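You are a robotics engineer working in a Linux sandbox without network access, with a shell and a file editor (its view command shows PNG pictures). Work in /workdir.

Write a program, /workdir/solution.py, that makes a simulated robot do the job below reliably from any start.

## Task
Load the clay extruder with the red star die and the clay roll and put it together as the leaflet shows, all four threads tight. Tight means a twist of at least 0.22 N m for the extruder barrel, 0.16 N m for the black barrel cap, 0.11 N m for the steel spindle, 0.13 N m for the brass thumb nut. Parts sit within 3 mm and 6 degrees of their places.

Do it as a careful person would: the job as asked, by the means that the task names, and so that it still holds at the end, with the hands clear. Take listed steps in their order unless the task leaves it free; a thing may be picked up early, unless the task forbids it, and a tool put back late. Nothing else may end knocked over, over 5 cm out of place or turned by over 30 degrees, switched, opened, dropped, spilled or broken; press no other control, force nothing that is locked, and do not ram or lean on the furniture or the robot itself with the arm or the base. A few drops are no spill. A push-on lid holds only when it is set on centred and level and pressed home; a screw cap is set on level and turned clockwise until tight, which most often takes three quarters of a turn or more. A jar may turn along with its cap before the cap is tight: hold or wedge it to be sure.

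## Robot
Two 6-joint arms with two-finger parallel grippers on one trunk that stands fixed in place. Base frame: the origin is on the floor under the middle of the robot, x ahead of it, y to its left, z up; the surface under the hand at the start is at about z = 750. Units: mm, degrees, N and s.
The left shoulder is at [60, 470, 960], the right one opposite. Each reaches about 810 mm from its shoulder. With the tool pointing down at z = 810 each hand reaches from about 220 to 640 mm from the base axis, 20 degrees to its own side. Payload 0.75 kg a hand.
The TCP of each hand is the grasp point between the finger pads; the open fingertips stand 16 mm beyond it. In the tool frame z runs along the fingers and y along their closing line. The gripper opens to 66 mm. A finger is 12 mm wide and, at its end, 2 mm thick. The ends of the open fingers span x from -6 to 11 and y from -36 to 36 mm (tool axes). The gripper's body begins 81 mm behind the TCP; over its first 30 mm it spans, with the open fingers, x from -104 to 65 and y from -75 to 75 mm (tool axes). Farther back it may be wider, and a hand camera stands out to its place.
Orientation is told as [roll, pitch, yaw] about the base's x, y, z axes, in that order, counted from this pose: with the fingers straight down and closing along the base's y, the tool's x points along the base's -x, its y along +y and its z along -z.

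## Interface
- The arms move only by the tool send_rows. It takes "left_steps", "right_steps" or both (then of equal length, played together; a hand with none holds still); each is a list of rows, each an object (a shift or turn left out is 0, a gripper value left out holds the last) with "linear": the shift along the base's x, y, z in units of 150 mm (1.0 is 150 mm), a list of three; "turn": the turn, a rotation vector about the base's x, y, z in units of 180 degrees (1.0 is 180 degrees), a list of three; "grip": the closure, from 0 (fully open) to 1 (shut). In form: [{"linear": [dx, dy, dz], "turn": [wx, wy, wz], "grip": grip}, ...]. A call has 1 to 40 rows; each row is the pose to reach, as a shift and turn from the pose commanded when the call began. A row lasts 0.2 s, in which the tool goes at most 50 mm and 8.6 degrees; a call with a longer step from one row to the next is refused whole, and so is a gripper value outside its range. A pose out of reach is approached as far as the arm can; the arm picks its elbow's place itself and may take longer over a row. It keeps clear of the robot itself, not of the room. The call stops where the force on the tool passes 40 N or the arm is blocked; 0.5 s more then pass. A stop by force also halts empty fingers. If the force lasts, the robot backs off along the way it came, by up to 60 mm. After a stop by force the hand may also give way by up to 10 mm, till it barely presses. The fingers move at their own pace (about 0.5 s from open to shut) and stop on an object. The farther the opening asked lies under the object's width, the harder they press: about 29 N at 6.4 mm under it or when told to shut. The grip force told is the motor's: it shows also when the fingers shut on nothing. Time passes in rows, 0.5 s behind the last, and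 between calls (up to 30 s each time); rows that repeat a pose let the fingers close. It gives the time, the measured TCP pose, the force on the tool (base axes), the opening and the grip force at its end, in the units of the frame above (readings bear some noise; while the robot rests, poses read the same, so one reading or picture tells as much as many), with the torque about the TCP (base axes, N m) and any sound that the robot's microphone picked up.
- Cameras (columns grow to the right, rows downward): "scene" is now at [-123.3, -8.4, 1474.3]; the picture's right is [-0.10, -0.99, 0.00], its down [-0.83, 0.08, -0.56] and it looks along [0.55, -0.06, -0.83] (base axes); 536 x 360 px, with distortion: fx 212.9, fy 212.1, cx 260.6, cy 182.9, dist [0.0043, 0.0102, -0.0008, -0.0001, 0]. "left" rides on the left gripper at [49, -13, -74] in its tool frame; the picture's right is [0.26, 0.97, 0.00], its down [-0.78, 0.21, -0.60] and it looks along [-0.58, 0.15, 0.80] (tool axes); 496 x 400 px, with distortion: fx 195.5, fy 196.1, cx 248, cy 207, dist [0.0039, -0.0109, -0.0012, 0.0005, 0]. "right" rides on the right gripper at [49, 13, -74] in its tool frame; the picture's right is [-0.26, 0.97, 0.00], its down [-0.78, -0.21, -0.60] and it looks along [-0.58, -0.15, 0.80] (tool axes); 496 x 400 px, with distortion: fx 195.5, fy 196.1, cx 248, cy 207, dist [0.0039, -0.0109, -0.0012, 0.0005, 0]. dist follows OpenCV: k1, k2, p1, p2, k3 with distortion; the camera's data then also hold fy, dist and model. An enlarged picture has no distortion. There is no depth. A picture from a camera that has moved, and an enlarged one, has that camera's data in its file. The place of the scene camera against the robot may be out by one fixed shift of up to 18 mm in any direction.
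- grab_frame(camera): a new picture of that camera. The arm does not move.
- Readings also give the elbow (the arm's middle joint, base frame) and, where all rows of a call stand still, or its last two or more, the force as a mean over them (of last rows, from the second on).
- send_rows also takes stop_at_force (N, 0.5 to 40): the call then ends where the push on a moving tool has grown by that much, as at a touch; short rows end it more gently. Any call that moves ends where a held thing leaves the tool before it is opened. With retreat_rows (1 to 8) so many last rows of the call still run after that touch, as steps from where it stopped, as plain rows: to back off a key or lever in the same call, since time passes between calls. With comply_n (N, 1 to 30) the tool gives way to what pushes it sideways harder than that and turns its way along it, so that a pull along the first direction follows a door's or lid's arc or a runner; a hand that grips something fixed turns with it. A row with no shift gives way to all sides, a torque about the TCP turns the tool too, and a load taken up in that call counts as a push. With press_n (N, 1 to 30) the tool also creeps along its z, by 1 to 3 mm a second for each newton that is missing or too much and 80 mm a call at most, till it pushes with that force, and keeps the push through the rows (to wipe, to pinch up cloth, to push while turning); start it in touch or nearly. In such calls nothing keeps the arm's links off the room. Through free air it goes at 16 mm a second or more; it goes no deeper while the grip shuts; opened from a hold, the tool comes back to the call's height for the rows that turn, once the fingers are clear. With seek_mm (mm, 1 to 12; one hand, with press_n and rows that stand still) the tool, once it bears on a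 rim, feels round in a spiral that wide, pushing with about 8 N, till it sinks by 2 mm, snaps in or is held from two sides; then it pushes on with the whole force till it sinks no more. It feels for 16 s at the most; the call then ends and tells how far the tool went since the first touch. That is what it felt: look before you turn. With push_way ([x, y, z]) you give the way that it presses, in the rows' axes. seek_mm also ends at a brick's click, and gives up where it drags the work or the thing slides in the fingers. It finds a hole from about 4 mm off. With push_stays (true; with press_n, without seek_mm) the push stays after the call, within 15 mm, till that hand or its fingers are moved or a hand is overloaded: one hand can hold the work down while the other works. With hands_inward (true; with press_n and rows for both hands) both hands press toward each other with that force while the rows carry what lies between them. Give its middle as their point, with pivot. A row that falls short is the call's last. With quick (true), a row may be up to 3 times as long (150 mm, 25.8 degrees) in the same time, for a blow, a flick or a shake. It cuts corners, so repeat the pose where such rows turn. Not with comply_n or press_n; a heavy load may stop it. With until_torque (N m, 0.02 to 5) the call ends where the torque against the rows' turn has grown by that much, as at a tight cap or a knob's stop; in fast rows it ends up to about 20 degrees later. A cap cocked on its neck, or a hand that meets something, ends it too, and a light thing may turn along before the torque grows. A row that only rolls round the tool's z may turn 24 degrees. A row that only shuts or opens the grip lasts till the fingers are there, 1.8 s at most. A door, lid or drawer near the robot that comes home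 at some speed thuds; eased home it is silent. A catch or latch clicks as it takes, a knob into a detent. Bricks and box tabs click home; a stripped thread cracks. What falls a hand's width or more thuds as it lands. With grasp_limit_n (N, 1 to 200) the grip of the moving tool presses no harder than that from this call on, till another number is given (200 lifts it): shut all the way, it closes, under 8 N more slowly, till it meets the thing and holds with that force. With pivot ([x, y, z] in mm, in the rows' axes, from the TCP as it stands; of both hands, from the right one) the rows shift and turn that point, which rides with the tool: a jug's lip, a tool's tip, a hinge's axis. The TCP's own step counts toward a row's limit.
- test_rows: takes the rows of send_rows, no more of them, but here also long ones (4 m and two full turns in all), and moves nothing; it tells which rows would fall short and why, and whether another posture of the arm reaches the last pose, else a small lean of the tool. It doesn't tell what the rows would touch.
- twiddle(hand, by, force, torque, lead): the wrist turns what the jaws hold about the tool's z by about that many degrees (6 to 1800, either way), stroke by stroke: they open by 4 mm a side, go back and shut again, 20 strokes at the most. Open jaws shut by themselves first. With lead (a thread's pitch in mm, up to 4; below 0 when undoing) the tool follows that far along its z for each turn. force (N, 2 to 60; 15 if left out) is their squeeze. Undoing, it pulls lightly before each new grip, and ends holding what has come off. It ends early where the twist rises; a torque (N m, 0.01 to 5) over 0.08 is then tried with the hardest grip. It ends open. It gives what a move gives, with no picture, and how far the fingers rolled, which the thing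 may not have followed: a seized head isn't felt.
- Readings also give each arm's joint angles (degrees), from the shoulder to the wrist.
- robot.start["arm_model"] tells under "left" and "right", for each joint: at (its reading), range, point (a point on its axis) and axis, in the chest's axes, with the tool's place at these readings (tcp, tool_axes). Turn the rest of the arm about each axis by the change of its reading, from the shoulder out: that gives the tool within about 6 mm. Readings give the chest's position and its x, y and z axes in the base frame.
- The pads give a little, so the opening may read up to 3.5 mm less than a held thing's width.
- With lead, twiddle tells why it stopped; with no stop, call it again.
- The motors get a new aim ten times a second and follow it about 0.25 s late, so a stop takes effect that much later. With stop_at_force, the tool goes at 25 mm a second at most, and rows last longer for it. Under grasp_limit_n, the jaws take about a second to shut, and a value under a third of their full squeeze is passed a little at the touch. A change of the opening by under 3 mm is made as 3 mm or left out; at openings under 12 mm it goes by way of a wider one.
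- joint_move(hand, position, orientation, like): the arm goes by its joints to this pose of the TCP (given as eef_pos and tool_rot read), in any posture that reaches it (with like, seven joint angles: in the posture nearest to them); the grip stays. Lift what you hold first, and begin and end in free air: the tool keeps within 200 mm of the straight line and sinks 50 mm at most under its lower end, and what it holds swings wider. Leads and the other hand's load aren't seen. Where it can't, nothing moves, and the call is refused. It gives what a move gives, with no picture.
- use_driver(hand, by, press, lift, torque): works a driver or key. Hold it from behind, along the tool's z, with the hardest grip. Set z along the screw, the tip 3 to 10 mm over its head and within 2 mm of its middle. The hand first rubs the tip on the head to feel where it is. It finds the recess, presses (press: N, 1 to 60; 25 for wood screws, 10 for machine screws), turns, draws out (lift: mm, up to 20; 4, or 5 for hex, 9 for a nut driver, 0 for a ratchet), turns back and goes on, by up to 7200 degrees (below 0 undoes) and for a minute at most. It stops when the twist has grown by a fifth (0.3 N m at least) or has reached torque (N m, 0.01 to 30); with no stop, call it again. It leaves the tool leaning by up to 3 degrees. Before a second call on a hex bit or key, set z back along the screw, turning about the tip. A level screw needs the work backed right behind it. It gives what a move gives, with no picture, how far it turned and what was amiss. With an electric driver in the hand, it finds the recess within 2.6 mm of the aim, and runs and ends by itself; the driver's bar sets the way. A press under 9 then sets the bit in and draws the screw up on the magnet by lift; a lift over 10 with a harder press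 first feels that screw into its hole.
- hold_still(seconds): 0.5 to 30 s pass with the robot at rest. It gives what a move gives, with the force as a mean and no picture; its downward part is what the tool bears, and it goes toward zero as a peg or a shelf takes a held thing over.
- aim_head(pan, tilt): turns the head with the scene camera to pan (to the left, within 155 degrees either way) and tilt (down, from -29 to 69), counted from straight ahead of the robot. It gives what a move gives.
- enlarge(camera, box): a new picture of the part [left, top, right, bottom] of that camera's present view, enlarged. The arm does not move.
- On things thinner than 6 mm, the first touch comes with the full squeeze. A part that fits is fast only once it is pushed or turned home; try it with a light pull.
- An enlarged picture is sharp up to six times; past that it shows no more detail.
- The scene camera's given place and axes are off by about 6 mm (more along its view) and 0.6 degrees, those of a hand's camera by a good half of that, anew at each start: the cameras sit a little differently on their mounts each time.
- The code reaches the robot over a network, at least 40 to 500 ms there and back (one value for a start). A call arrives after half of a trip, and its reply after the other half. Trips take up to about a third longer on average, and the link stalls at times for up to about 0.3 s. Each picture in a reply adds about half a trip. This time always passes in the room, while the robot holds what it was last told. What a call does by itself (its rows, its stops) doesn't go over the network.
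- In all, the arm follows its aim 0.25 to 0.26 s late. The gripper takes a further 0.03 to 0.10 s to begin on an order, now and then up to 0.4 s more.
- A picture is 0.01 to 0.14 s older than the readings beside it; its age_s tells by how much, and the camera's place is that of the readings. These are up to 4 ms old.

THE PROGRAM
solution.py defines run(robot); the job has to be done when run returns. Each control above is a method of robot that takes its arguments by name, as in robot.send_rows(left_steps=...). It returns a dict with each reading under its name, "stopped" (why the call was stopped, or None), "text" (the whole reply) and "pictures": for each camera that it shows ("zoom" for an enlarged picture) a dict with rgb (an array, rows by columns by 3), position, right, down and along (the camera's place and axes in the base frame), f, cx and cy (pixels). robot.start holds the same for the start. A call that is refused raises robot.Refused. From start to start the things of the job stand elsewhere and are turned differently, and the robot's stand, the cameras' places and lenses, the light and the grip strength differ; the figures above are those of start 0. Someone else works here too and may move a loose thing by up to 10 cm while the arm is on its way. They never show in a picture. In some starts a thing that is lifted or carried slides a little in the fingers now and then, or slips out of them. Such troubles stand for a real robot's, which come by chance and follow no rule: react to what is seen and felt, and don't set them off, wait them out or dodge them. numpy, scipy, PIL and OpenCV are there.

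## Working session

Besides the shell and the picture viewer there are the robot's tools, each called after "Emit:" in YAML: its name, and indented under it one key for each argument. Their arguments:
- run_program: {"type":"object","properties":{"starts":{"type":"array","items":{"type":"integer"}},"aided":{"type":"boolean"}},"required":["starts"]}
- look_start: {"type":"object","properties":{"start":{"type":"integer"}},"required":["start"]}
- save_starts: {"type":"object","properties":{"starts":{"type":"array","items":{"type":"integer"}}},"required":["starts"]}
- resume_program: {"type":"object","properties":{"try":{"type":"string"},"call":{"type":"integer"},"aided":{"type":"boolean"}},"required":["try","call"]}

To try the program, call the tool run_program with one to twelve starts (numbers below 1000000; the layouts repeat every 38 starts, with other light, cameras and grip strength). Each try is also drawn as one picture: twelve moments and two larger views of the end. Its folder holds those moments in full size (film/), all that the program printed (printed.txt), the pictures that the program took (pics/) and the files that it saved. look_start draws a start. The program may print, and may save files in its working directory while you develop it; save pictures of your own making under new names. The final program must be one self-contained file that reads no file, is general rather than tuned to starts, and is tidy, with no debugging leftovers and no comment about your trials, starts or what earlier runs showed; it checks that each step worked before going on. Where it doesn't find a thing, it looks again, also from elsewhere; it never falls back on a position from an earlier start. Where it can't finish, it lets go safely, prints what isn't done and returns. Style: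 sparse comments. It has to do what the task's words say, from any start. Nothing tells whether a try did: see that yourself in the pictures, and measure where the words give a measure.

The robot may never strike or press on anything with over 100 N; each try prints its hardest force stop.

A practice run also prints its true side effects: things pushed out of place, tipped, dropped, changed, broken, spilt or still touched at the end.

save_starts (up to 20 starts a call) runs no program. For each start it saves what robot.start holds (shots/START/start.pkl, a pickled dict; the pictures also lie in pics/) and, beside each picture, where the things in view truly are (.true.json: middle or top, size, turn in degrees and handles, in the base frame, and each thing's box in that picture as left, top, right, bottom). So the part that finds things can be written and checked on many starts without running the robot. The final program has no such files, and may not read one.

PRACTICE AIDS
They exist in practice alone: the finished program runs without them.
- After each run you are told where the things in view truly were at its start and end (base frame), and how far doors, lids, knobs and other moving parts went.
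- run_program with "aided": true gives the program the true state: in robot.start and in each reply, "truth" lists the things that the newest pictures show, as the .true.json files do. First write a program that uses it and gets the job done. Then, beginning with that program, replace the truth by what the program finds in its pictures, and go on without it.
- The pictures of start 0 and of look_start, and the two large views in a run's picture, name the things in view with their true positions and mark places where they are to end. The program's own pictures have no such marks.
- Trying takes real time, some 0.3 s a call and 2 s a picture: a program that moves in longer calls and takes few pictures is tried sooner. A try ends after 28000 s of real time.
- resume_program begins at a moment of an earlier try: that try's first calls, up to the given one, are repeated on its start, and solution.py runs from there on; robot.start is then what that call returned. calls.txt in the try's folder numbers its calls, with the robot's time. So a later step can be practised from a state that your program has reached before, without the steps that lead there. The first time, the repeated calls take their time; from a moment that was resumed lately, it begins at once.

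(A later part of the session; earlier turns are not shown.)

```bash
cd /workdir/dev; cat src/80_job.py
```

```text
# ---------------------------------------------------------------- the job

class Step:
    """Heights are those of the part's foot over the stand's: where it enters, is let go and ends.

    Fingers that come within `rim` of the axis land on the host. A slim part is tightened by `slips` long strokes."""

    def __init__(self, kind, host, focus, entry, rest, seat, turns=0, torque=0.0, twists=(), slips=0, rim=0.0):
        self.kind, self.host, self.focus, self.rim = kind, host, block_corners(*focus), rim
        self.entry, self.rest, self.seat = entry, rest, seat
        self.turns, self.torque, self.twists, self.slips = turns, torque, twists, slips
        self.period = 90 if kind is HANDLE else kind.period


LEANS = (0, -15, 15, -28, -40, -52, -62, -75, -90)
STEPS = [Step(DIE, STAND, (-22, 22, -22, 22, 0, 19), 74, 66, 66, rim=23),
         Step(BARREL, DIE, (-20, 20, -20, 20, 65, 93), 84, 68, 62.2, 3, 0.22, grips(52, 13, 7, LEANS)),
         Step(CLAY, BARREL, (-15, 15, -15, 15, 50, 57), 154, 115, 84, rim=23),
         Step(PISTON, BARREL, (-15, 15, -15, 15, 10, 25), 154, 141.5, 140),
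         Step(CAP, BARREL, (-25, 25, -25, 25, 18, 41), 154, 149, 143, 3, 0.16, grips(48, 18, 9, LEANS)),
         Step(SPINDLE, CAP, (-16, 16, -16, 16, 36, 73), 183, 170.6, 164.6, 4, 0.11, grips(30, 43, 6, LEANS), 2),
         Step(HANDLE, SPINDLE, (-56, 56, -12, 12, 0, 13), 236.5, 213.5, 213.5),
         Step(NUT, SPINDLE, (-14, 14, -14, 14, 0, 14), 236.5, 231, 225, 6, 0.13, grips(27, 9, 5, LEANS), 4),
         Step(SLIDE, STAND, (-56, 56, -28, 28, 0, 17), 21, 12, 12)]
FOCUS = {STAND: block_corners(-35, 35, -30, 30, 55, 76), **{step.kind: step.focus for step in STEPS}}
STANDING = (0.2, 0.2, 2.5, 4, 4, 0.5)
RAILS = block_corners(-62, 62, -62, 62, 0, 22)
SLIDE_END = pose((0, -15, 0), (0, 0, 90))
SLIDE_WAYS = (((-80, 28), (-80, 8), (-45, 8), (-12, 8), (0, 0)), ((-98, 28), (-98, 15), (-45, 15), (7, 15), (0, 0)))


def hues(view, T):
    """The log ratios red/green and green/blue over a patch round this pose."""
    return tones(view.sample(view.project(carry(T, plane_grid((9, 9), 1.0, 0.0)))))[1:]


def groping(count, height):
    """Moves (x, y, z, twist) for a part caught at that height: a hop to the next spot of a spiral, and a rub there."""
    x, y = 1.05 * np.sqrt(count - 1) * np.array([np.cos(2.4 * count), np.sin(2.4 * count)])
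    hop = [(x, y, height + z, 0) for z in (4, 4, 2, 0, -2)] if count > 1 else []
    turns = np.linspace(0, 2 * np.pi, 17)[1:]
    sway = 2.5 * np.sqrt(np.abs(np.sin(turns / 2)))
    z, twist = max(height - 4.5, -4), min(3 + count, 6)
    return hop + [(x + r * np.cos(1.5 * a), y + r * np.sin(1.5 * a), z, twist * np.sin(2 * a))
                  for r, a in zip(sway, turns)]


class Job(Hands):
    def __init__(self, robot):
        super().__init__(robot)
        self.square = self.to_turn = 0.0
        self.free_torques, self.tried, self.unseen = [], [], []

    def goal(self, kind, height):
        return self.room.places[STAND] @ shift(z=height) @ (SLIDE_END if kind is SLIDE else spin(2, self.square))

    def turned(self, tools, angle, centre=None):
        centre = self.room.places[STAND][:3, 3] if centre is None else centre
        return pose(centre) @ spin(2, angle) @ pose(-centre) @ tools

    # ------------------------------------------------------------ planning

    def placings(self, arm, grip, step):
        """How the arm can bring a part in this grip to its place, or None."""
        solids = self.room.obstacles(arm, [step.kind], parked=True)
        places = self.goal(step.kind, step.rest) @ spin(2, np.arange(0, 360, step.period or 6))
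        tools = places @ grip.tool
        if step.kind is SLIDE:
            paths = np.array([[T @ shift(x, 0, z) @ grip.tool for x, z in way] for T, way in zip(places, SLIDE_WAYS)])
            return self.stance(arm, grip, np.concatenate([paths, raised_by(tools, 8, 30)[:, None]], 1), solids, (0, 5))
        paths = np.stack([shift(z=step.entry - step.rest + 18) @ tools, tools, raised_by(tools, 20, 40)], 1)
        twisting = awkwardness(arm.postures(self.turned(tools, -45))).min(-1) if step.turns else 0.0
        return self.stance(arm, grip, paths, solids, 0.5 * np.minimum(twisting, 4))

    def ways_to_pick(self, place, choices):
        """(cost, stance) for each of the choices (cost, arm, grip) that can take a thing there, best first."""
        ways = [(cost, self.pickings(arm, grip, place)) for cost, arm, grip in choices]
        return sorted([(cost + stance.cost, stance) for cost, stance in ways if stance], key=first)

    def plan(self, step):
        """How to take the part, and where to put it down first if it cannot go straight to its place."""
        kind, place = step.kind, self.room.places[step.kind]
        anyhow = [(grip.cost + self.tried.count((arm, grip)), arm, grip) for arm in self.arms for grip in kind.grips]
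        placings = [(cost, self.placings(arm, grip, step)) for cost, arm, grip in anyhow if grip not in kind.spare]
        finals = sorted([(cost + 2 * s.cost, s.arm, s.grip) for cost, s in placings if s], key=first)
        if not finals:
            raise Trouble(f"neither hand can put the {kind.name} in its place")
        best = min([(cost, stance, None) for cost, stance in self.ways_to_pick(place, finals)],
                   key=first, default=(np.inf, None, None))
        firsts = self.ways_to_pick(place, anyhow)[:8] if best[0] > finals[0][0] + 9 else []
        for extra, between in self.restings(kind) if firsts else ():
            downs = self.ways_to_pick(between, [(cost + extra + 4, s.arm, s.grip) for cost, s in firsts])
            if downs and downs[0][0] + finals[0][0] + 1 < best[0]:
                cost, down = downs[0]
                nexts = self.ways_to_pick(between, finals[:6])
                cost += nexts[0][0] if nexts else 60
                if cost < best[0]:
                    best = (cost, next(s for _, s in firsts if (s.arm, s.grip) == (down.arm, down.grip)), down)
        if best[1] is None:
            raise Trouble(f"neither hand can take the {kind.name}")
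        note("plan", kind, best[0], finals[0][0], best[1].arm.name, best[1].grip.pitch, best[1].grip.tool[:3, 3], best[2] and best[2].tools[-1][:3, 3])
        return best[1:]

    def strokes(self, step):
        """The arm and grip with the longest easy stroke: a stance whose poses run clockwise."""
        best = None
        for arm, grip in itertools.product(self.arms, step.twists):
            solids = self.room.obstacles(arm, [step.kind], parked=True)
            tools = self.goal(step.kind, step.seat) @ spin(2, -np.arange(0, 360, 5)) @ grip.tool
            high = shift(z=step.rest - step.seat) @ tools
            postures = [arm.postures(T).swapaxes(0, 1) for T in (tools, high, raised_by(high, 20, 40))]
            for q, upper, away in zip(*postures):
                cost = np.maximum.reduce([awkwardness(q), awkwardness(upper), awkwardness(away)])
                cost[~(np.abs(np.roll(q, -1, 0) - q).max(1) < 14)] = np.inf
                good = np.isfinite(cost)
                if good.any():
                    cost[good] += np.where(self.room.arm_gaps(arm, q[good], grip.opening, solids) > 0.5, 0, np.inf)
                for count in (25, 19, 15, 11, 8, 6):
                    runs = (np.arange(72)[:, None] + np.arange(count)) % 72
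                    total = cost[runs].max(1) + grip.cost / 2 + 45 / count + self.tried.count((arm, grip))
                    if total.min() < (np.inf if best is None else best.cost):
                        run = runs[total.argmin()]
                        best = Stance(arm, grip, total.min(), tools[run], q[run])
        if best is None:
            raise Trouble(f"neither hand can turn the {step.kind.name}")
        note("strokes", best.arm.name, best.grip.pitch, best.cost, 5 * len(best.tools) - 5, best.joints[0], best.joints[-1])
        return best

    # ------------------------------------------------------------ looking at the assembly

    def find_axis(self, arm, kind, near):
        """Looks at a part of the assembly and moves the whole to where that is seen."""
        self.viewpoint(arm, kind, FOCUS[kind], near)
        place, middle = self.room.places[kind], FOCUS[kind].mean(0)
        support, seen = self.look(arm, kind, [place], 7, FOCUS[kind]).find(kind.shape, [place], 7, STANDING)
        if support < 0.45:
            raise Trouble(f"the {kind.name} is not where it should be")
        self.move_assembly(shift(*(carry(seen, middle) - carry(place, middle))[:2]))

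    def find_rails(self, arm, near):
        """Fits the stand's foot, and makes sure at which end of the rails the stop is."""
        self.viewpoint(arm, STAND, RAILS, near)
        stand = self.room.places[STAND]
        look = self.look(arm, STAND, [stand], 9, RAILS)
        support, seen = look.find(STAND.shape, [stand @ spin(2, yaw) for yaw in (0, -2, 2, -4, 4)], 7, STANDING)
        if support < 0.45:
            raise Trouble("the stand's rails are not to be seen")
        self.move_assembly(seen @ inv(stand))
        if self.perched is None and faces_back(look.view, look.screens, seen):
            self.room.places[STAND] = seen @ spin(2, 180)
            raise Trouble("the stand faces the other way")

    def find_square(self, arm):
        """Sees how the spindle's square is turned."""
        look = self.look(arm, SPINDLE, [self.room.places[SPINDLE]], 2, SQUARE.corners)
        _, place = look.fit(SPINDLE.shape, self.room.places[SPINDLE], (0.2, 0.2, 0.2, 1, 1, 1), (1.5, 0.8, 0.45))
        fits = [look.fit(SQUARE, place @ spin(2, yaw), (0.1, 0.1, 8, 0.6, 0.6, 0.6), (1, 0.6, 0.4, 0.25, 0.25))
                for yaw in range(0, 90, 6)]
        support, seen = max(fits, key=first)
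        note("square", support, wrap(heading((inv(self.goal(SPINDLE, 0)) @ seen)[:3, 0]), 90), heading(seen[:3, 0]), truth(self, SPINDLE))
        if support > 0.6:
            self.square += wrap(heading((inv(self.goal(SPINDLE, 0)) @ seen)[:3, 0]), 90)

    def find_slide(self):
        """(support, pose) of the slide near the rails, by what it hides of the stand and the board."""
        place = self.room.places[STAND]
        look = self.look(self.head, STAND, [place], 25, RAILS)
        look.screens = self.room.things([STAND, SLIDE])
        view, stand = look.view, look.find(STAND.shape, [place], 5, STANDING)[1]
        points = carry(stand, plane_grid((70, 115), 1.0, 13.0)).reshape(-1, 3)
        on_board = (np.abs(carry(inv(self.board.frame), points)[:, :2]) < BOARD_HALF - 12).all(1)
        points = points[on_board & in_sight(view, points, look.screens + [(STAND.shape, stand)])]
        pale = view.sample(view.project(points)[None], paints(view.rgb, self.board.colour(view))["pale"])[0]

        def covered(T):
            return pale[SLIDE.shape.hides(carry(inv(T), points), carry(inv(T), view.eye), -0.6)]

        seen = stand @ shift(z=12) @ SLIDE_END
        along, aside = [shift(x) for x in range(-45, 10)], [shift(y=y) for y in range(-8, 9)]
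        turns, finely = spin(2, np.arange(-12, 12.1, 1.5)), [shift(x / 2) for x in range(-8, 9)]
        for moves in (along, turns, aside, turns, aside, finely):
            seen = max((seen @ move for move in moves), key=lambda T: np.sum(covered(T) - 0.4))
        return covered(seen).sum() / max(len(covered(seen)), 500), place @ inv(stand) @ seen

    def seen_in_place(self, step):
        """(support, pose) of a part on the assembly by the scene camera; clay and piston are told by colour alone."""
        kind, goal = step.kind, self.goal(step.kind, step.seat)
        if kind is SLIDE:
            return self.find_slide()
        if kind in (CLAY, PISTON):
            barrel = self.room.places[BARREL]
            red, yellow = hues(self.look(self.head, BARREL, [barrel], 0).view, barrel @ shift(z=92))
            return np.mean((yellow > red / 5.5) & (yellow < red) if kind is CLAY else yellow >= red), goal
        goal = self.room.places[kind] if kind in self.built else goal
        turns = range(0, kind.period or 1, 5)
        guesses = [goal @ pose((0, 0, z), (0, 0, yaw)) for z in (0, -2, 2, 4, 6, 8, 10, 12) for yaw in turns]
        look = self.look(self.head, kind, guesses, 5)
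        support, seen = look.find(kind.shape, guesses, 1.5, (0.5, 0.5, 3, 0.7, 0.7, 2))
        return support * np.mean(hues(look.view, seen @ shift(z=18))[0] > 0.15) if kind is DIE else support, seen

    def check_not_fallen(self, kind, found):
        """A part that should be in its place but is clearly found elsewhere is loose again."""
        note("fallen?", kind, found[0])
        if found[0] > 0.6:
            self.built.remove(kind)
            self.room.places[kind] = found[1]
            raise Trouble(f"the {kind.name} did not stay in its place")

    def inspect(self, step):
        """Checks that a part which the hand has left is in its place."""
        kind = step.kind
        self.survey()
        support, seen = self.seen_in_place(step)
        off = inv(self.goal(kind, step.seat)) @ seen
        note("inspect", kind, support, off[:3, 3], heading(off[:, 0]), truth(self, kind))
        askew = kind is SLIDE and (not -2.2 < off[0, 3] < 4 or abs(off[1, 3]) > 3.5 or abs(heading(off[:, 0])) > 6)
        if support < 0.5:
            self.check_not_fallen(kind, self.seek(kind))
            self.unseen.append(kind)
        elif askew or off[2, 3] > {DIE: 5.5, HANDLE: 6.5}.get(kind, np.inf):
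            self.built.remove(kind)
            self.room.places[kind], self.perched = seen, kind
            raise Trouble(f"the {kind.name} is not seated")

    def take_stock(self, step):
        """After a mishap the part may have fallen off its place, or into it."""
        kind, survey = step.kind, self.survey()
        if kind in self.built:
            self.check_not_fallen(kind, survey.find(kind))
        elif kind is not self.perched and survey.scores.get(kind, 0.0) < 0.6:
            support, seen = self.seen_in_place(step)
            note("in place?", kind, support)
            if support > 0.66:
                self.count_in(step, seen if kind is HANDLE else self.goal(kind, step.seat))

    def count_in(self, step, place):
        self.built.append(step.kind)
        self.room.places[step.kind] = place @ shift(z=step.seat - (inv(self.room.places[STAND]) @ place)[2, 3])
        self.to_turn, self.free_torques = 360.0 * step.turns, []

    # ------------------------------------------------------------ putting in

    def placing(self, arm, grip, step):
        stance = self.placings(arm, grip, step)
        if stance is None:
            raise Trouble(f"the {step.kind.name} cannot be put in place as it is held")
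        return stance

    def fetch(self, step):
        """Takes the part in a grip in which it can go in, by way of the board if need be; gives the arm."""
        kind = step.kind
        for _ in range(4):
            score = self.survey().scores.get(kind, 0.0)
            if kind is not self.perched and score < (0.55 if len(self.tried) > 1 else 0.3):
                score, place = self.seek(kind)
                if score < 0.35:
                    raise Trouble(f"the {kind.name} is nowhere to be seen")
                self.room.places[kind] = place
            taking, down = self.plan(step)
            self.tried.append((taking.arm, taking.grip))
            if down is None and kind is SLIDE:
                self.make_way(taking.arm)
                self.find_rails(taking.arm, self.placing(taking.arm, taking.grip, step).joints[0])
            self.pick(taking)
            if down is None:
                return taking.arm
            self.put_down(down)
        raise Trouble(f"no good grip on the {kind.name} was found")

    def bring(self, arm, step):
        """Takes the held part to just before its place; gives the tool's poses on the way in."""
        if step.kind is not SLIDE:
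            self.find_axis(arm, step.host, self.placing(arm, arm.held, step).joints[0])
        if step.kind is HANDLE:
            self.find_square(arm)
        stance = self.placing(arm, arm.held, step)
        note("placing", stance.cost, stance.joints[1])
        self.go(arm, stance.joints[0])
        self.check_hold(arm)
        return stance.tools[:-1] @ inv(stance.grip.tool) @ arm.held.tool

    def insert(self, arm, tool, depth):
        """Lowers the held part by `depth` to the tool's pose, groping where it catches; gives that pose as felt."""
        foot = inv(arm.held.tool)[:3, 3]

        def off():
            return carry(arm.tool, foot) - carry(tool, foot)

        for above, stride in ((8, 6), (4, 3)):
            if off()[2] > depth + above + 1:
                arm.line(nudged(tool, (0, 0, depth + above)), stride)
        arm.settle(nudged(tool, (0, 0, depth + 2.5)), 0.9, foot)
        note("over", off(), turn_between(tool, arm.tool))
        catches, lowest = 0, off()[2]
        home, inside = min(depth / 4, 3), 4 if arm.held.kind is HANDLE else max(depth - 5, 4)
        while lowest > 1.2 and catches < (1 if lowest < home else 2 if lowest < 2.5 else 4 if lowest < inside else 14):
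            if catches:
                moves = groping(catches, lowest)
            else:
                moves = [(0, 0, z, 0) for z in np.linspace(lowest, max(lowest - 7, -3), 4)[1:]]
            arm.trace([nudged(tool, move[:3], move[3] * UP, carry(tool, foot)) for move in moves])
            note("down", catches, off(), turn_between(tool, arm.tool), arm.reading("force"))
            if off()[2] > max(lowest - 1.5, 1.2):
                catches += 1
                continue
            lowest = off()[2]
            if catches:
                tool = nudged(tool, off() * [0.8, 0.8, 0], turn_between(tool, arm.tool) * UP, carry(tool, foot))
            catches = 0
        return tool

    @staticmethod
    def let_settle(arm):
        """Opens the fingers for a moment, so that the part lies flat on what is under it."""
        arm.relax()
        arm.follow([arm.width + 7, 0])
        if not arm.held.fits(arm.width):
            raise Trouble(f"the fingers lost the {arm.held.kind.name}")

    def push_slide(self, arm, way):
        """Takes the slide in just over the rails, sets it down and pushes it to the stop midway between them."""
        stand, foot = self.room.places[STAND], inv(arm.held.tool)[:3, 3]
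        aside, onward = stand[:3, 0], stand[:3, 1]
        for T in way[1:3]:
            arm.line(T, 7)
            arm.settle(T, 1.8, foot, 0.5)
        arm.line(way[3], 8)
        lift = way[3][2, 3] - way[4][2, 3]
        tool = self.insert(arm, nudged(way[3], -lift * UP), lift - 3.5)
        self.let_settle(arm)
        reached = steer = 0.0
        for pushed in range(0, 34, 4):
            shares = np.r_[np.linspace(0, 1, 9)[1:], 1]
            sways = steer + 1.5 * np.sin(2 * np.pi * shares) * (pushed < 8)
            arm.trace([nudged(tool, (pushed + 4 * share) * onward + sway * aside - 2 * UP)
                       for share, sway in zip(shares, sways)])
            before, reached = reached, (arm.tool - tool)[:3, 3] @ onward
            steer = np.clip(steer - 0.9 * (inv(stand) @ arm.carried)[0, 3], -3.5, 3.5)
            note("slide", pushed + 4, reached, (inv(self.room.places[STAND]) @ arm.carried)[:3, 3], arm.reading("force"), truth(self, SLIDE))
            if pushed and reached < min(before + 1.5, pushed - 5):
                break
        arm.trace(2 * [nudged(tool, (reached + 5.5) * onward + steer * aside - UP)])
        return way[-1]

    def is_in(self, arm, step, goal, depth):
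        """Whether the part in the fingers has gone far enough to be let go."""
        if step.kind is not SLIDE:
            self.measure_hold(arm, 0.22)
        off = inv(goal) @ arm.carried
        tilt = angle_between(off[:3, 2], UP)
        note("rest", off[:3, 3], tilt, truth(self, step.kind))
        if step.kind is SLIDE and abs(off[0, 3]) > 10:
            return False
        return off[2, 3] < np.clip(0.48 * depth, 3.5, 6) and tilt < 11 and arm.held.fits(arm.width)

    def put_in(self, arm, step):
        kind = step.kind
        for _ in range(3):
            way, depth = self.bring(arm, step), step.entry - step.rest
            fingers = carry(arm.held.tool, hand_points(arm.width)[0])
            short = depth - fingers[norm(fingers[:, :2]) < step.rim, 2].min(initial=depth)
            note("short", short)
            if kind is SLIDE:
                tool = self.push_slide(arm, way)
            else:
                tool = self.insert(arm, shift(z=short) @ way[-1], depth - short)
                arm.relax()
            goal = tool @ inv(arm.held.tool)
            if self.is_in(arm, step, goal, depth - short):
                break
            for T in way[-2::-1]:
                arm.line(T, 8)
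        else:
            raise Trouble(f"the {kind.name} does not go in")
        width, middle = arm.width + 9 if kind is PISTON else arm.held.opening, carry(arm.carried, kind.shape.middle)
        arm.held = None
        self.count_in(step, goal)
        if step.turns:
            self.room.places[kind] = goal
            self.start_thread(arm, middle)
        elif kind is SLIDE:
            arm.grip(width)
        self.let_go(arm, width)

    # ------------------------------------------------------------ screwing

    def swing_path(self, arm, q, tool, start, end, centre=None):
        """Postures for the tool turned about the assembly's axis, as far as the arm can follow."""
        path = []
        for T in self.turned(tool, np.linspace(start, end, int(abs(end - start) / 7.6) + 2)[1:], centre):
            last, q = q, arm.posture_near(T, q)
            if not (np.isfinite(awkwardness(q)) and np.abs(q - last).max() < 30):
                break
            path.append(q)
        return path or [arm.joints]

    def start_thread(self, arm, centre):
        """Turns the part a little in the grip that brought it, as far as there is room."""
        before = arm.tool
        path = [arm.joints] + self.swing_path(arm, arm.joints, shift(z=-2) @ before, 0, -75, centre)
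        gaps = self.room.arm_gaps(arm, path, arm.width + 16, self.room.obstacles(arm, self.built))
        arm.follow(path[:np.r_[gaps < min(gaps[0] - 1, 4), True].argmax()])
        self.to_turn += turn_between(before, arm.tool)[2]

    def thread_height(self, step):
        return step.seat + (step.rest - step.seat) * max(self.to_turn, 0) / (360 * step.turns)

    def turns_due(self, step, span, felt):
        """Long strokes while the thread is known to run free, then short ones till the twist is felt."""
        while self.to_turn > -25 or not self.tight(step, felt):
            if self.to_turn < -500:
                self.to_turn = 0.0
                raise Trouble(f"the {step.kind.name} does not get tight")
            yield min(self.to_turn - 20, span) if self.to_turn > 40 and felt[-1] < step.torque else 10.0
        yield from step.slips * [min(span, 65)]

    def screw(self, step):
        kind, stance = step.kind, self.strokes(step)
        arm, grip, span = stance.arm, stance.grip, 5.0 * (len(stance.tools) - 1)
        self.tried.append((arm, grip))
        self.make_way(arm)
        arm.grip(grip.opening)
        start = inv(self.goal(kind, step.seat)) @ stance.tools[0]
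        self.room.places[kind] = self.goal(kind, self.thread_height(step))
        self.find_axis(arm, kind, stance.joints[0])
        tool = self.room.places[kind] @ start
        self.go(arm, arm.line_path(raised_by(tool, 20, 40), stance.joints[0], 99)[-1])
        arm.line(raised_by(tool, 3, 3), 8)
        arm.settle(tool, 2.0, upright=0.6)
        angle, lift, felt = 0.0, 0.0, [0.0, 0.0]
        for turn in self.turns_due(step, span, felt):
            path = []
            if angle == 0 or angle + turn > span:
                tool = self.goal(kind, self.thread_height(step) + lift) @ start
                path = self.swing_path(arm, arm.joints, tool, -angle, 0)
                path, angle = [grip.opening] + path + path[-1:] + [0], 0.0
            q = path[-2] if path else arm.joints
            turning = self.swing_path(arm, q, shift(z=-1.5) @ tool, -angle, -angle - turn)
            arm.follow(path + turning + 2 * turning[-1:])
            if not grip.fits(arm.width):
                raise Trouble(f"the {kind.name} is not between the fingers")
            angle, self.to_turn = angle + turn, self.to_turn - turn
            if path:
                lift = np.clip(lift - 0.4 * (arm.tool - self.goal(kind, self.thread_height(step)) @ start)[2, 3], -5, 5)
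            torque = arm.reading("ft_torque")[2]
            felt.append(torque - np.median(self.free_torques) if len(self.free_torques) > 2 else 0.0)
            if felt[-1] < 0.4 * step.torque + 0.03 and self.to_turn > -80:
                self.free_torques.append(torque)
            note("stroke", self.to_turn, arm.width, torque, felt[-1], (arm.tool - self.turned(self.goal(kind, self.thread_height(step)) @ start, -angle))[:3, 3], truth(self, kind, arm.name) if self.to_turn < 25 else "")
        arm.grip(grip.opening)
        self.let_go(arm, grip.opening)
        self.to_turn, self.room.places[kind] = 0.0, self.goal(kind, step.seat)
        if kind is SPINDLE:
            self.find_axis(arm, kind, arm.joints)
            self.find_square(arm)

    def tight(self, step, felt):
        """Whether the last torques, less the arm's own friction, show a tight thread. They ebb before they are read."""
        needed = step.torque
        return (felt[-1] > 2 * needed + 0.15 or (len(felt) > 5 and np.mean(felt[-4:]) > needed + 0.04)
                or (len(felt) > 12 and np.mean(felt[-10:]) > 0.6 * needed and max(felt[-10:]) > needed + 0.03)
                or (self.to_turn < -300 and np.mean(felt[-25:]) > 0.35 * needed))

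    def finish(self, step):
        """Does a step, anew after each mishap."""
        def attempt(again):
            if again:
                self.free_hands()
                self.take_stock(step)
            if step.kind not in self.built:
                self.put_in(self.fetch(step), step)
            if step.turns:
                self.screw(step)
            self.inspect(step)

        self.tried = []
        retrying(attempt, range(9))


def run(robot):
    job, to_do = Job(robot), list(STEPS)
    try:
        job.get_ready()
        while to_do:
            job.finish(to_do[0])
            del to_do[0]
        if job.unseen:
            print(f"All steps were made, but not seen in place: {', '.join(kind.name for kind in job.unseen)}.")
        else:
            print("The extruder is loaded and put together.")
    except Trouble as trouble:
        print(f"Stopped, because {trouble}. Not done: {', '.join(step.kind.name for step in to_do)}.")
    if job.room is not None:
        with contextlib.suppress(Trouble):
            job.free_hands()
```

```bash
cd /workdir/dev; cp -r src src_v10; cat src/70_hands.py
```

```text
# ---------------------------------------------------------------- looking, reaching and gripping

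RETREATS = ((20, 45, 0), (35, 30, 0), (45, 0, 0), (5, 50, 0), (25, 15, 0), (10, 20, 50), (5, 0, 70), (0, 30, 0),
            (15, 0, 0))
LIFTS = ((50, 0, 0), (45, 20, 0), (30, 0, 0), (25, 35, 0), (12, 0, 100))


def awkwardness(q):
    """What a posture costs; infinite where the arm cannot hold it."""
    with np.errstate(invalid="ignore", divide="ignore"):
        cost = (np.abs(q[..., 3]) / 120 + np.abs(q[..., 5]) / 240 + 25 / np.abs(q[..., 4]) + 20 / (q[..., 2] - 12)
                + 0.22 * np.maximum(39 - q[..., 2], 0) + 2 * ~within_limits(q, 9))
        return np.where(within_limits(q) & (np.abs(q[..., 4]) > 7) & (q[..., 2] > 23), cost, np.inf)


def nearest_turn(tools, T):
    return tools[np.einsum("nij,ij->n", tools[:, :3, :3], T[:3, :3]).argmax()]


def raised_by(tools, height, back=0.0):
    """Tool poses drawn back along the fingers and lifted within the plane between them."""
    closing = tools[..., :3, 1]
    moved = tools.copy()
    moved[..., :3, 3] += height * unit(UP - closing * closing[..., 2:]) - back * tools[..., :3, 2]
    return moved


class Stance:
    """Tool poses that an arm can take one after the other, with the postures for them."""

    def __init__(self, arm, grip, cost, tools, joints):
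        self.arm, self.grip, self.cost, self.tools, self.joints = arm, grip, cost, tools, joints


class Hands:
    """What both arms do with the things in the room."""

    def __init__(self, robot):
        self.link = Link(robot)
        self.head = Head(self.link)
        self.arms = Arm(self.link, "left"), Arm(self.link, "right")
        self.board = self.room = self.taken = self.perched = None
        self.built, self.sighted = [], {}

    # ------------------------------------------------------------ getting ready

    def get_ready(self):
        retrying(self.start, (50, 56, 44, 50))

    def start(self, tilt):
        for arm in self.arms:
            if self.room is None:
                arm.swing(arm.home)
            else:
                self.park(arm)
        self.link.call("aim_head", pan=0, tilt=tilt)
        self.head.correction = np.eye(4)
        self.board = Board(self.head)
        self.room, self.built = Room(self.board.frame, self.arms), []
        self.survey(self.board.tiles)
        for arm in self.arms:
            self.calibrate(arm)
            self.park(arm)

    def over_board(self, arm, reach, swing, z, tilt=0, lean=0, roll=0):
        """Takes the hand over the board if it can get there."""
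        swing += (arm.side * -self.board.frame[1, 3]) / 12
        out = pose(shoulder(arm.side) * [1, 1, 0], (0, 0, -arm.side * swing))
        turn = spin(1, tilt) @ spin(0, arm.side * lean) @ TOOL_DOWN @ spin(2, arm.side * roll)
        q = np.clip(arm.postures(out @ shift(reach, 0, z) @ turn)[0], JOINT_LOW + 8, JOINT_HIGH - 8)
        free = np.isfinite(q).all() and self.room.arm_gaps(arm, q, arm.width, self.room.obstacles(arm))[0] > 14
        if free:
            self.go(arm, q)
            arm.rest()
        return free

    def calibrate(self, arm):
        """The hand's camera finds itself over the board from many postures."""
        arm.sightings = []
        for lookout in ((400, 35, 950, 0, 0, 0), (480, 50, 940, -25, 0, 70), (430, 25, 930, 10, 15, -80),
                        (500, 45, 960, 0, -15, 150), (620, 55, 940, -40, 0, -150), (520, 30, 920, -15, 25, 30),
                        (450, 55, 930, -10, -25, -40), (500, 45, 915, 0, 0, -130), (600, 50, 930, -40, -10, 110),
                        (560, 45, 950, -55, 0, 175), (540, 35, 940, -35, 0, 0), (470, 45, 950, -20, 10, -10)):
            if self.over_board(arm, *lookout):
                found = self.board.locate(arm.wide(), len(arm.sightings) < 3)
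                note("cal", arm.name, None if found is None else np.r_[turn_between(arm.camera_now(), found[0]), found[0][:3, 3] - arm.camera_now()[:3, 3]])
                if found is not None:
                    arm.learn(*found)
        if len(arm.sightings) < 5:
            raise Trouble(f"the {arm.name} camera cannot find itself over the board")

    # ------------------------------------------------------------ finding things

    def surveyor(self, tiles):
        view = top_view(tiles, self.board.frame)
        return Survey(self.room, view, self.board.colour(view))

    def move_assembly(self, change):
        for kind in self.built:
            self.room.places[kind] = change @ self.room.places[kind]

    def survey(self, tiles=None):
        """Finds the stand and the loose things with the scene camera."""
        if tiles is None:
            self.make_way(self.head)
            tiles = self.board.tiles_of(self.head)
        survey, places = self.surveyor(tiles), self.room.places
        if not self.built:
            survey.find_leaflet()
            score, stand = survey.find(STAND)
            note("survey", STAND, score, stand)
            if score < 0.4:
                raise Trouble("the stand is not to be seen")
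            places[STAND], self.built = stand @ spin(2, 180 * faces_back(survey.view, [], stand)), [STAND]
        else:
            survey.screens += [(kind.shape, places[kind]) for kind in self.built[1:]]
            score, stand = survey.judge(STAND, places[STAND])
            del survey.screens[len(self.room.fixed):]
            if score < 0.45:
                score, stand = survey.find(STAND)
            note("survey", STAND, score, stand)
            if score > 0.4:
                moved = inv(places[STAND]) @ stand
                moved = shift(*moved[:2, 3]) @ spin(2, wrap(heading(moved[:, 0]), 180))
                self.move_assembly(places[STAND] @ moved @ inv(places[STAND]))
        kept = {kind: T for kind, T in places.items() if kind in self.built or kind is self.perched}
        for kind, T in kept.items():
            survey.explain(kind.shape, T)
        found = survey.find_all([kind for kind in LOOSE if kind not in kept], 0.3)
        for kind, T in self.sighted.items():
            if kind in found and kind.distance(T, found[kind]) < 20:
                found[kind] = T
        self.room.places = {**kept, **found}
        return survey

    def seek(self, kind):
        """(score, pose) of a thing sought all over the table and on the stand, at last through the hands' cameras."""
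        best = (0.0, None)
        for camera, swing in [(self.head, None)] + list(itertools.product(self.arms, (25, 55))):
            if best[0] > 0.6:
                break
            if swing is not None:
                self.make_way(camera)
                if not self.over_board(camera, 350, swing, 1010):
                    continue
            survey = self.surveyor(self.board.tiles_of(camera, wide=True))
            survey.screens.append((STAND.shape, self.room.places[STAND]))
            for shape, T in self.room.things([kind, STAND]):
                survey.explain(shape, T)
            best = max(best, survey.find(kind), key=first)
            note("seek", kind, best[0])
        return best

    def screens(self, arm, but=(), tool=None):
        tool = arm.tool if tool is None else tool
        solids = finger_screens(tool, arm.width) + self.room.things(but)
        if arm.held is not None and arm.held.kind not in but:
            solids.append((arm.held.kind.shape, tool @ inv(arm.held.tool)))
        return solids

    def look(self, camera, kind, places, span, focus=None):
        """An enlarged picture that takes in a thing, or a part of it, within span of these places."""
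        points = np.concatenate([carry(T, kind.shape.corners if focus is None else focus) for T in places])
        points = np.concatenate([points + span * way for way in np.r_[np.eye(3), -np.eye(3)[:2]]])
        if camera is self.head:
            return Look(camera.close_up(points) or camera.wide(), self.room.things([kind]))
        camera.rest()
        view, screens = camera.close_up(points) or camera.wide(), self.screens(camera, [kind])
        if camera.held is not None and camera.held.kind is kind:
            return Look(view, screens, view.pose[:3, 2], camera.tool[:3, :3])
        return Look(view, screens)

    def viewpoint(self, arm, kind, focus, near):
        """Goes to a posture close to the given one from which the hand's camera sees that part of the thing."""
        T = self.room.places[kind]
        middle = carry(T, focus.mean(0))
        edges = kind.shape.edges[:, :3]
        edges = carry(T, edges[((edges >= focus.min(0)) & (edges <= focus.max(0))).all(1)][::3])
        facing = heading(arm.tool_at(near)[:3, 2] + 0.1 * unit(middle - shoulder(arm.side)))
        tools = []
        for turn, down, aside, low, distance in itertools.product(
                (0, -25, 25), (25, 40, 55), (0, -30, 30), (0, 15, 28), (105, 140, 190)):
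            sight = spin(2, facing + turn)[:3, :3] @ spin(1, down)[:3, 0]
            level = spin(2, facing + turn + aside) @ spin(1, down - low - 53) @ TOOL_DOWN
            tools.append(pose(middle - sight * distance - level[:3, :3] @ arm.mount[:3, 3]) @ level)
        tools = np.array(tools)
        q = arm.postures(tools)
        cost = awkwardness(q) + np.nan_to_num(np.abs(q - near) @ [2, 2, 2, 1, 1, 1]) / 100
        cost += norm(tools[:, :3, 3] - middle)[:, None] / 60
        solids, lens, best = self.room.obstacles(arm), copy.copy(arm.lens), (np.inf, None)
        for index in zip(*np.unravel_index(np.argsort(cost, axis=None), cost.shape)):
            if cost[index] >= best[0]:
                break
            tool = tools[index[0]]
            lens.pose = tool @ arm.mount
            if lens.margin(lens.project(middle)) < 45:
                continue
            total = cost[index] + 8 * (1 - in_sight(lens, edges, self.screens(arm, [kind], tool)).mean())
            if total < best[0] and self.room.arm_gaps(arm, q[index], arm.width, solids, arm.load())[0] > 8:
                total += 0 if self.room.passable(arm, near, q[index], [near, q[index]], 10) else 4
                best = min(best, (total, q[index]), key=first)
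        if best[1] is None:
            raise Trouble(f"no place from which to look at the {kind.name}")
        arm.trail.append(near)
        self.go(arm, best[1])

    def refit(self, look, kind, place):
        """(support, pose) of a thing thought to lie there; where it fits badly, other ways of lying are tried."""
        shape, middle = kind.shape, carry(place, kind.shape.middle)
        flat = self.room.over_edge(middle, shape.radius + 5) is None and kind is not self.perched
        tilt = 0.3 if flat and abs(place[2, 2]) > 0.99 else 5
        yaws = (0,) if kind.upright(place) else (0, -3, 3, -6, 6, -10, 10)
        guesses = [nudged(place, turn=(0, 0, yaw), about=middle) for yaw in yaws]
        best = look.find(shape, guesses, 12, (tilt, tilt, 4, 5, 5, 0.8 if flat else 3))
        if best[0] > 0.85 or kind is self.perched:
            return best
        guesses = kind.lyings(middle, kind.rests)
        guesses += self.room.tipped(guesses, middle, shape.radius + 5, (-9, 8, 16, 25, 35, 46))
        guesses = [shift(z=-self.room.clearance(shape, T)[0]) @ T for T in guesses]
        support, seen = look.find(shape, guesses, 15, (5, 5, 5, 5, 5, 1 if flat else 2))
        return (support, seen) if support > max(best[0] + 0.1, 0.6) else best

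    def sight(self, arm, kind):
        """Finds a loose thing anew with the hand's camera; tells whether it is where it was thought to be."""
        place, rival = self.room.places.pop(kind), LOOKALIKES.get(kind)
        self.sighted.pop(kind, None)
        look = self.look(arm, kind, [place], 14)
        support, seen = self.refit(look, kind, place)
        if rival is not None and rival not in self.built:
            rival_support, rival_seen = self.refit(look, rival, place)
            if rival_support > max(support + 0.04, 0.6):
                if rival in self.room.places:
                    self.room.places[kind] = self.room.places[rival]
                self.room.places[rival] = self.sighted[rival] = rival_seen
                raise Trouble(f"that is the {rival.name}, not the {kind.name}")
        if support < 0.5:
            self.perched = None
            raise Trouble(f"the {kind.name} is not where it was")
        self.room.places[kind] = self.sighted[kind] = seen
        return kind.distance(seen, place) < 8 and angle_between(seen[:3, 2], place[:3, 2]) < 5

    # ------------------------------------------------------------ moving

    def stance(self, arm, grip, paths, solids, extra=0.0):
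        """The best of these paths of tool poses, or None."""
        q = np.moveaxis(arm.postures(paths), 2, 1)
        cost = awkwardness(q).max(-1) + np.reshape(extra, (-1, 1))
        with np.errstate(invalid="ignore"):
            cost[~(np.abs(np.diff(q, axis=2)).max((2, 3)) < 55)] = np.inf
        best = None
        for index in zip(*np.unravel_index(np.argsort(cost, axis=None), cost.shape)):
            if cost[index] >= (np.inf if best is None else best.cost):
                break
            gap = self.room.arm_gaps(arm, q[index], grip.opening, solids).min()
            total = cost[index] + 0.5 * max(3 - gap, 0) + 3 * max(-gap, 0)
            if gap > (-6 if grip is arm.held else -3) and (best is None or total < best.cost):
                best = Stance(arm, grip, total, paths[index[0]], q[index])
        return best

    def go(self, arm, q):
        for stop in self.room.route(arm, q):
            arm.trail.append(arm.joints)
            arm.swing(stop)

    def park(self, arm):
        if not arm.parked:
            self.go(arm, arm.home)

    def make_way(self, camera):
        for arm in self.arms:
            if arm is not camera:
                self.park(arm)

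    def back_off(self, arm, moves):
        """Draws the hand away by the freest of the moves (up, back, level back); tells how far it fell short."""
        solids, tool, ways = self.room.obstacles(arm), arm.tool, []
        for rank, (height, back, level) in enumerate(moves):
            goal = nudged(raised_by(tool, height, back), -level * unit(tool[:3, 2] * [1, 1, 0]))
            try:
                path = np.array(arm.line_path(goal, arm.joints, 8))
            except Trouble:
                continue
            gaps = self.room.arm_gaps(arm, path, arm.width, solids, arm.load())
            crowding = -2 * min(gaps.min(), 0) - 0.8 * min(gaps[-1], 12)
            ways.append((rank / 2 + crowding + min(awkwardness(path).max(), 20) / 2, path))
        if not ways:
            return 0.0
        path = min(ways, key=first)[1]
        arm.follow(path)
        return norm((arm.tool_at(path[-1]) - arm.tool)[:3, 3])

    # ------------------------------------------------------------ taking and leaving

    def pickings(self, arm, grip, place):
        """How the arm can come to this grip on a thing at that place, or None."""
        kind = grip.kind
        tools = place @ kind.turns @ grip.tool
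        paths = np.stack([raised_by(tools, 20, 40), raised_by(tools, 12), tools], 1)
        solids = self.room.obstacles(arm, [kind], parked=True) + [(kind.shape, place)]
        return self.stance(arm, grip, paths, solids, angle_between(tools[:, :3, 2], -UP) / 60)

    def pick(self, stance):
        arm, grip, kind = stance.arm, stance.grip, stance.grip.kind
        self.make_way(arm)
        arm.grip(grip.opening)
        self.go(arm, stance.joints[0])
        if not self.sight(arm, kind):
            stance = self.pickings(arm, grip, self.room.places[kind])
            if stance is None:
                raise Trouble(f"the {kind.name} needs another grip")
            self.go(arm, stance.joints[0])
            self.sight(arm, kind)
        turns = spin(2, np.arange(0, 360, kind.period or 1))
        tool = nearest_turn(self.sighted.pop(kind) @ turns @ grip.tool, stance.tools[-1])
        arm.line(raised_by(tool, 18))
        arm.settle(raised_by(tool, 12), 1.5)
        arm.line(raised_by(tool, 2), 5)
        arm.settle(tool, 1.2, upright=0.6)
        arm.grip(0, grasp_limit_n=kind.squeeze)
        note("shut", arm.width, arm.reading("gripper_force"))
        if not -6 < arm.width - grip.width < 2.5:
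            raise Trouble(f"the fingers missed the {kind.name}")
        arm.held, self.taken, self.perched = grip.measured(arm.tool, tool @ inv(grip.tool)), stance, None
        del self.room.places[kind]
        self.lift(arm)
        self.check_hold(arm)

    def lift(self, arm):
        short = self.back_off(arm, LIFTS)
        note("lift", short)
        if short > 18:
            self.let_go(arm, arm.held.opening)
            raise Trouble("what the hand took does not come free")

    def measure_hold(self, arm, doubt=0.1):
        """Sees how the thing sits in the fingers; tells whether it could. A large slip has to be seen more clearly."""
        kind, best = arm.held.kind, (0.0, None)
        slight = [(angle, 0) for angle in (0, -4, 4, -9, 9)]
        large = [*itertools.product((0, -4, 4), (0, -4, 4, -8, 8)), *itertools.product(range(-60, 61, 5), [0])]
        for slips, span, handicap in ((slight, 5, 0.0), (large, 14, doubt)):
            if best[0] < 0.8:
                along, closing, pads = arm.camera_now()[:3, 2], arm.tool[:3, 1], arm.tool[:3, 3]
                guesses = [nudged(arm.carried, depth * along, angle * closing, pads) for angle, depth in slips]
                look = self.look(arm, kind, guesses, span)
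                support, place = look.find(kind.shape, guesses, span, (2.5, 5, 2.5, 2.5, 1.2, 2.5))
                best = max(best, (support - handicap, arm.held.measured(arm.tool, place)), key=first)
        if best[0] > 0.52:
            arm.held = best[1]
        return best[0] > 0.52

    def check_hold(self, arm):
        arm.rest()
        if not (arm.held.fits(arm.width) and self.measure_hold(arm)):
            raise Trouble(f"the {arm.held.kind.name} is not in the fingers as it should be")

    def let_go(self, arm, width):
        arm.relax()
        if arm.held is not None:
            self.room.places[arm.held.kind] = arm.carried
        arm.grip(width, grasp_limit_n=200)
        arm.held = None
        self.back_off(arm, RETREATS)

    def restings(self, kind):
        """(cost, pose) for the ways in which a thing can rest at free spots that are handy for both arms."""
        spots = carry(self.board.frame, plane_grid(BOARD_HALF - 35, 25.0, 12.0).reshape(-1, 3))
        room = self.room.gaps(spots[:, None], kind.shape.radius, self.room.fixed + self.room.things([kind]), 120.0)
        reach = np.maximum(*(norm((spots - shoulder(arm.side))[:, :2]) for arm in self.arms))
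        cost = np.where(room > 5, reach - 3 * np.minimum(room, 45), np.inf)
        for _ in range(7):
            if np.isfinite(cost).any():
                spot = spots[cost.argmin()]
                cost[norm(spots - spot) < 60] = np.inf
                for rank, rest in enumerate(kind.rests):
                    for yaw in [0] if kind.upright(rest) else range(0, kind.period or 360, 30):
                        yield 2.0 * rank, pose(spot - [0, 0, 12], (0, 0, yaw)) @ rest

    def put_down(self, stance):
        arm = stance.arm
        self.go(arm, arm.posture_near(nudged(stance.tools[-1], (0, 0, 35)), stance.joints[-1]))
        self.measure_hold(arm)
        turns = spin(2, np.arange(0, 360, arm.held.kind.period or 1))
        tool = nearest_turn(stance.tools[-1] @ inv(stance.grip.tool) @ turns @ arm.held.tool, stance.tools[-1])
        arm.line(nudged(tool, (0, 0, 12)), 8)
        arm.settle(nudged(tool, (0, 0, 8)), 2.0)
        for depth in (1.5, 2.5, 4):
            arm.line(nudged(tool, (0, 0, -depth)), 3)
            if arm.tool[2, 3] < tool[2, 3] + 1:
                break
        self.let_go(arm, stance.grip.opening)

    def lay_aside(self, arm):
        self.lift(arm)
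        ways = [(cost, self.pickings(arm, arm.held, place)) for cost, place in self.restings(arm.held.kind)]
        self.put_down(min([(cost + s.cost, s) for cost, s in ways if s], key=first, default=(0, self.taken))[1])

    def free_hand(self, arm, tries):
        """Puts down what is still held, unless it is stuck, and draws the hand back."""
        for _ in range(2):
            if arm.held is not None:
                arm.rest()
                if arm.width < 4:
                    arm.held = None
                else:
                    with contextlib.suppress(Trouble):
                        self.lay_aside(arm)
        if arm.held is not None or (tries < 3 and not arm.parked):
            self.let_go(arm, min(arm.width + 16, Arm.OPEN))
        self.park(arm)

    def free_hands(self):
        for arm in self.arms:
            retrying(functools.partial(self.free_hand, arm), range(5))
```

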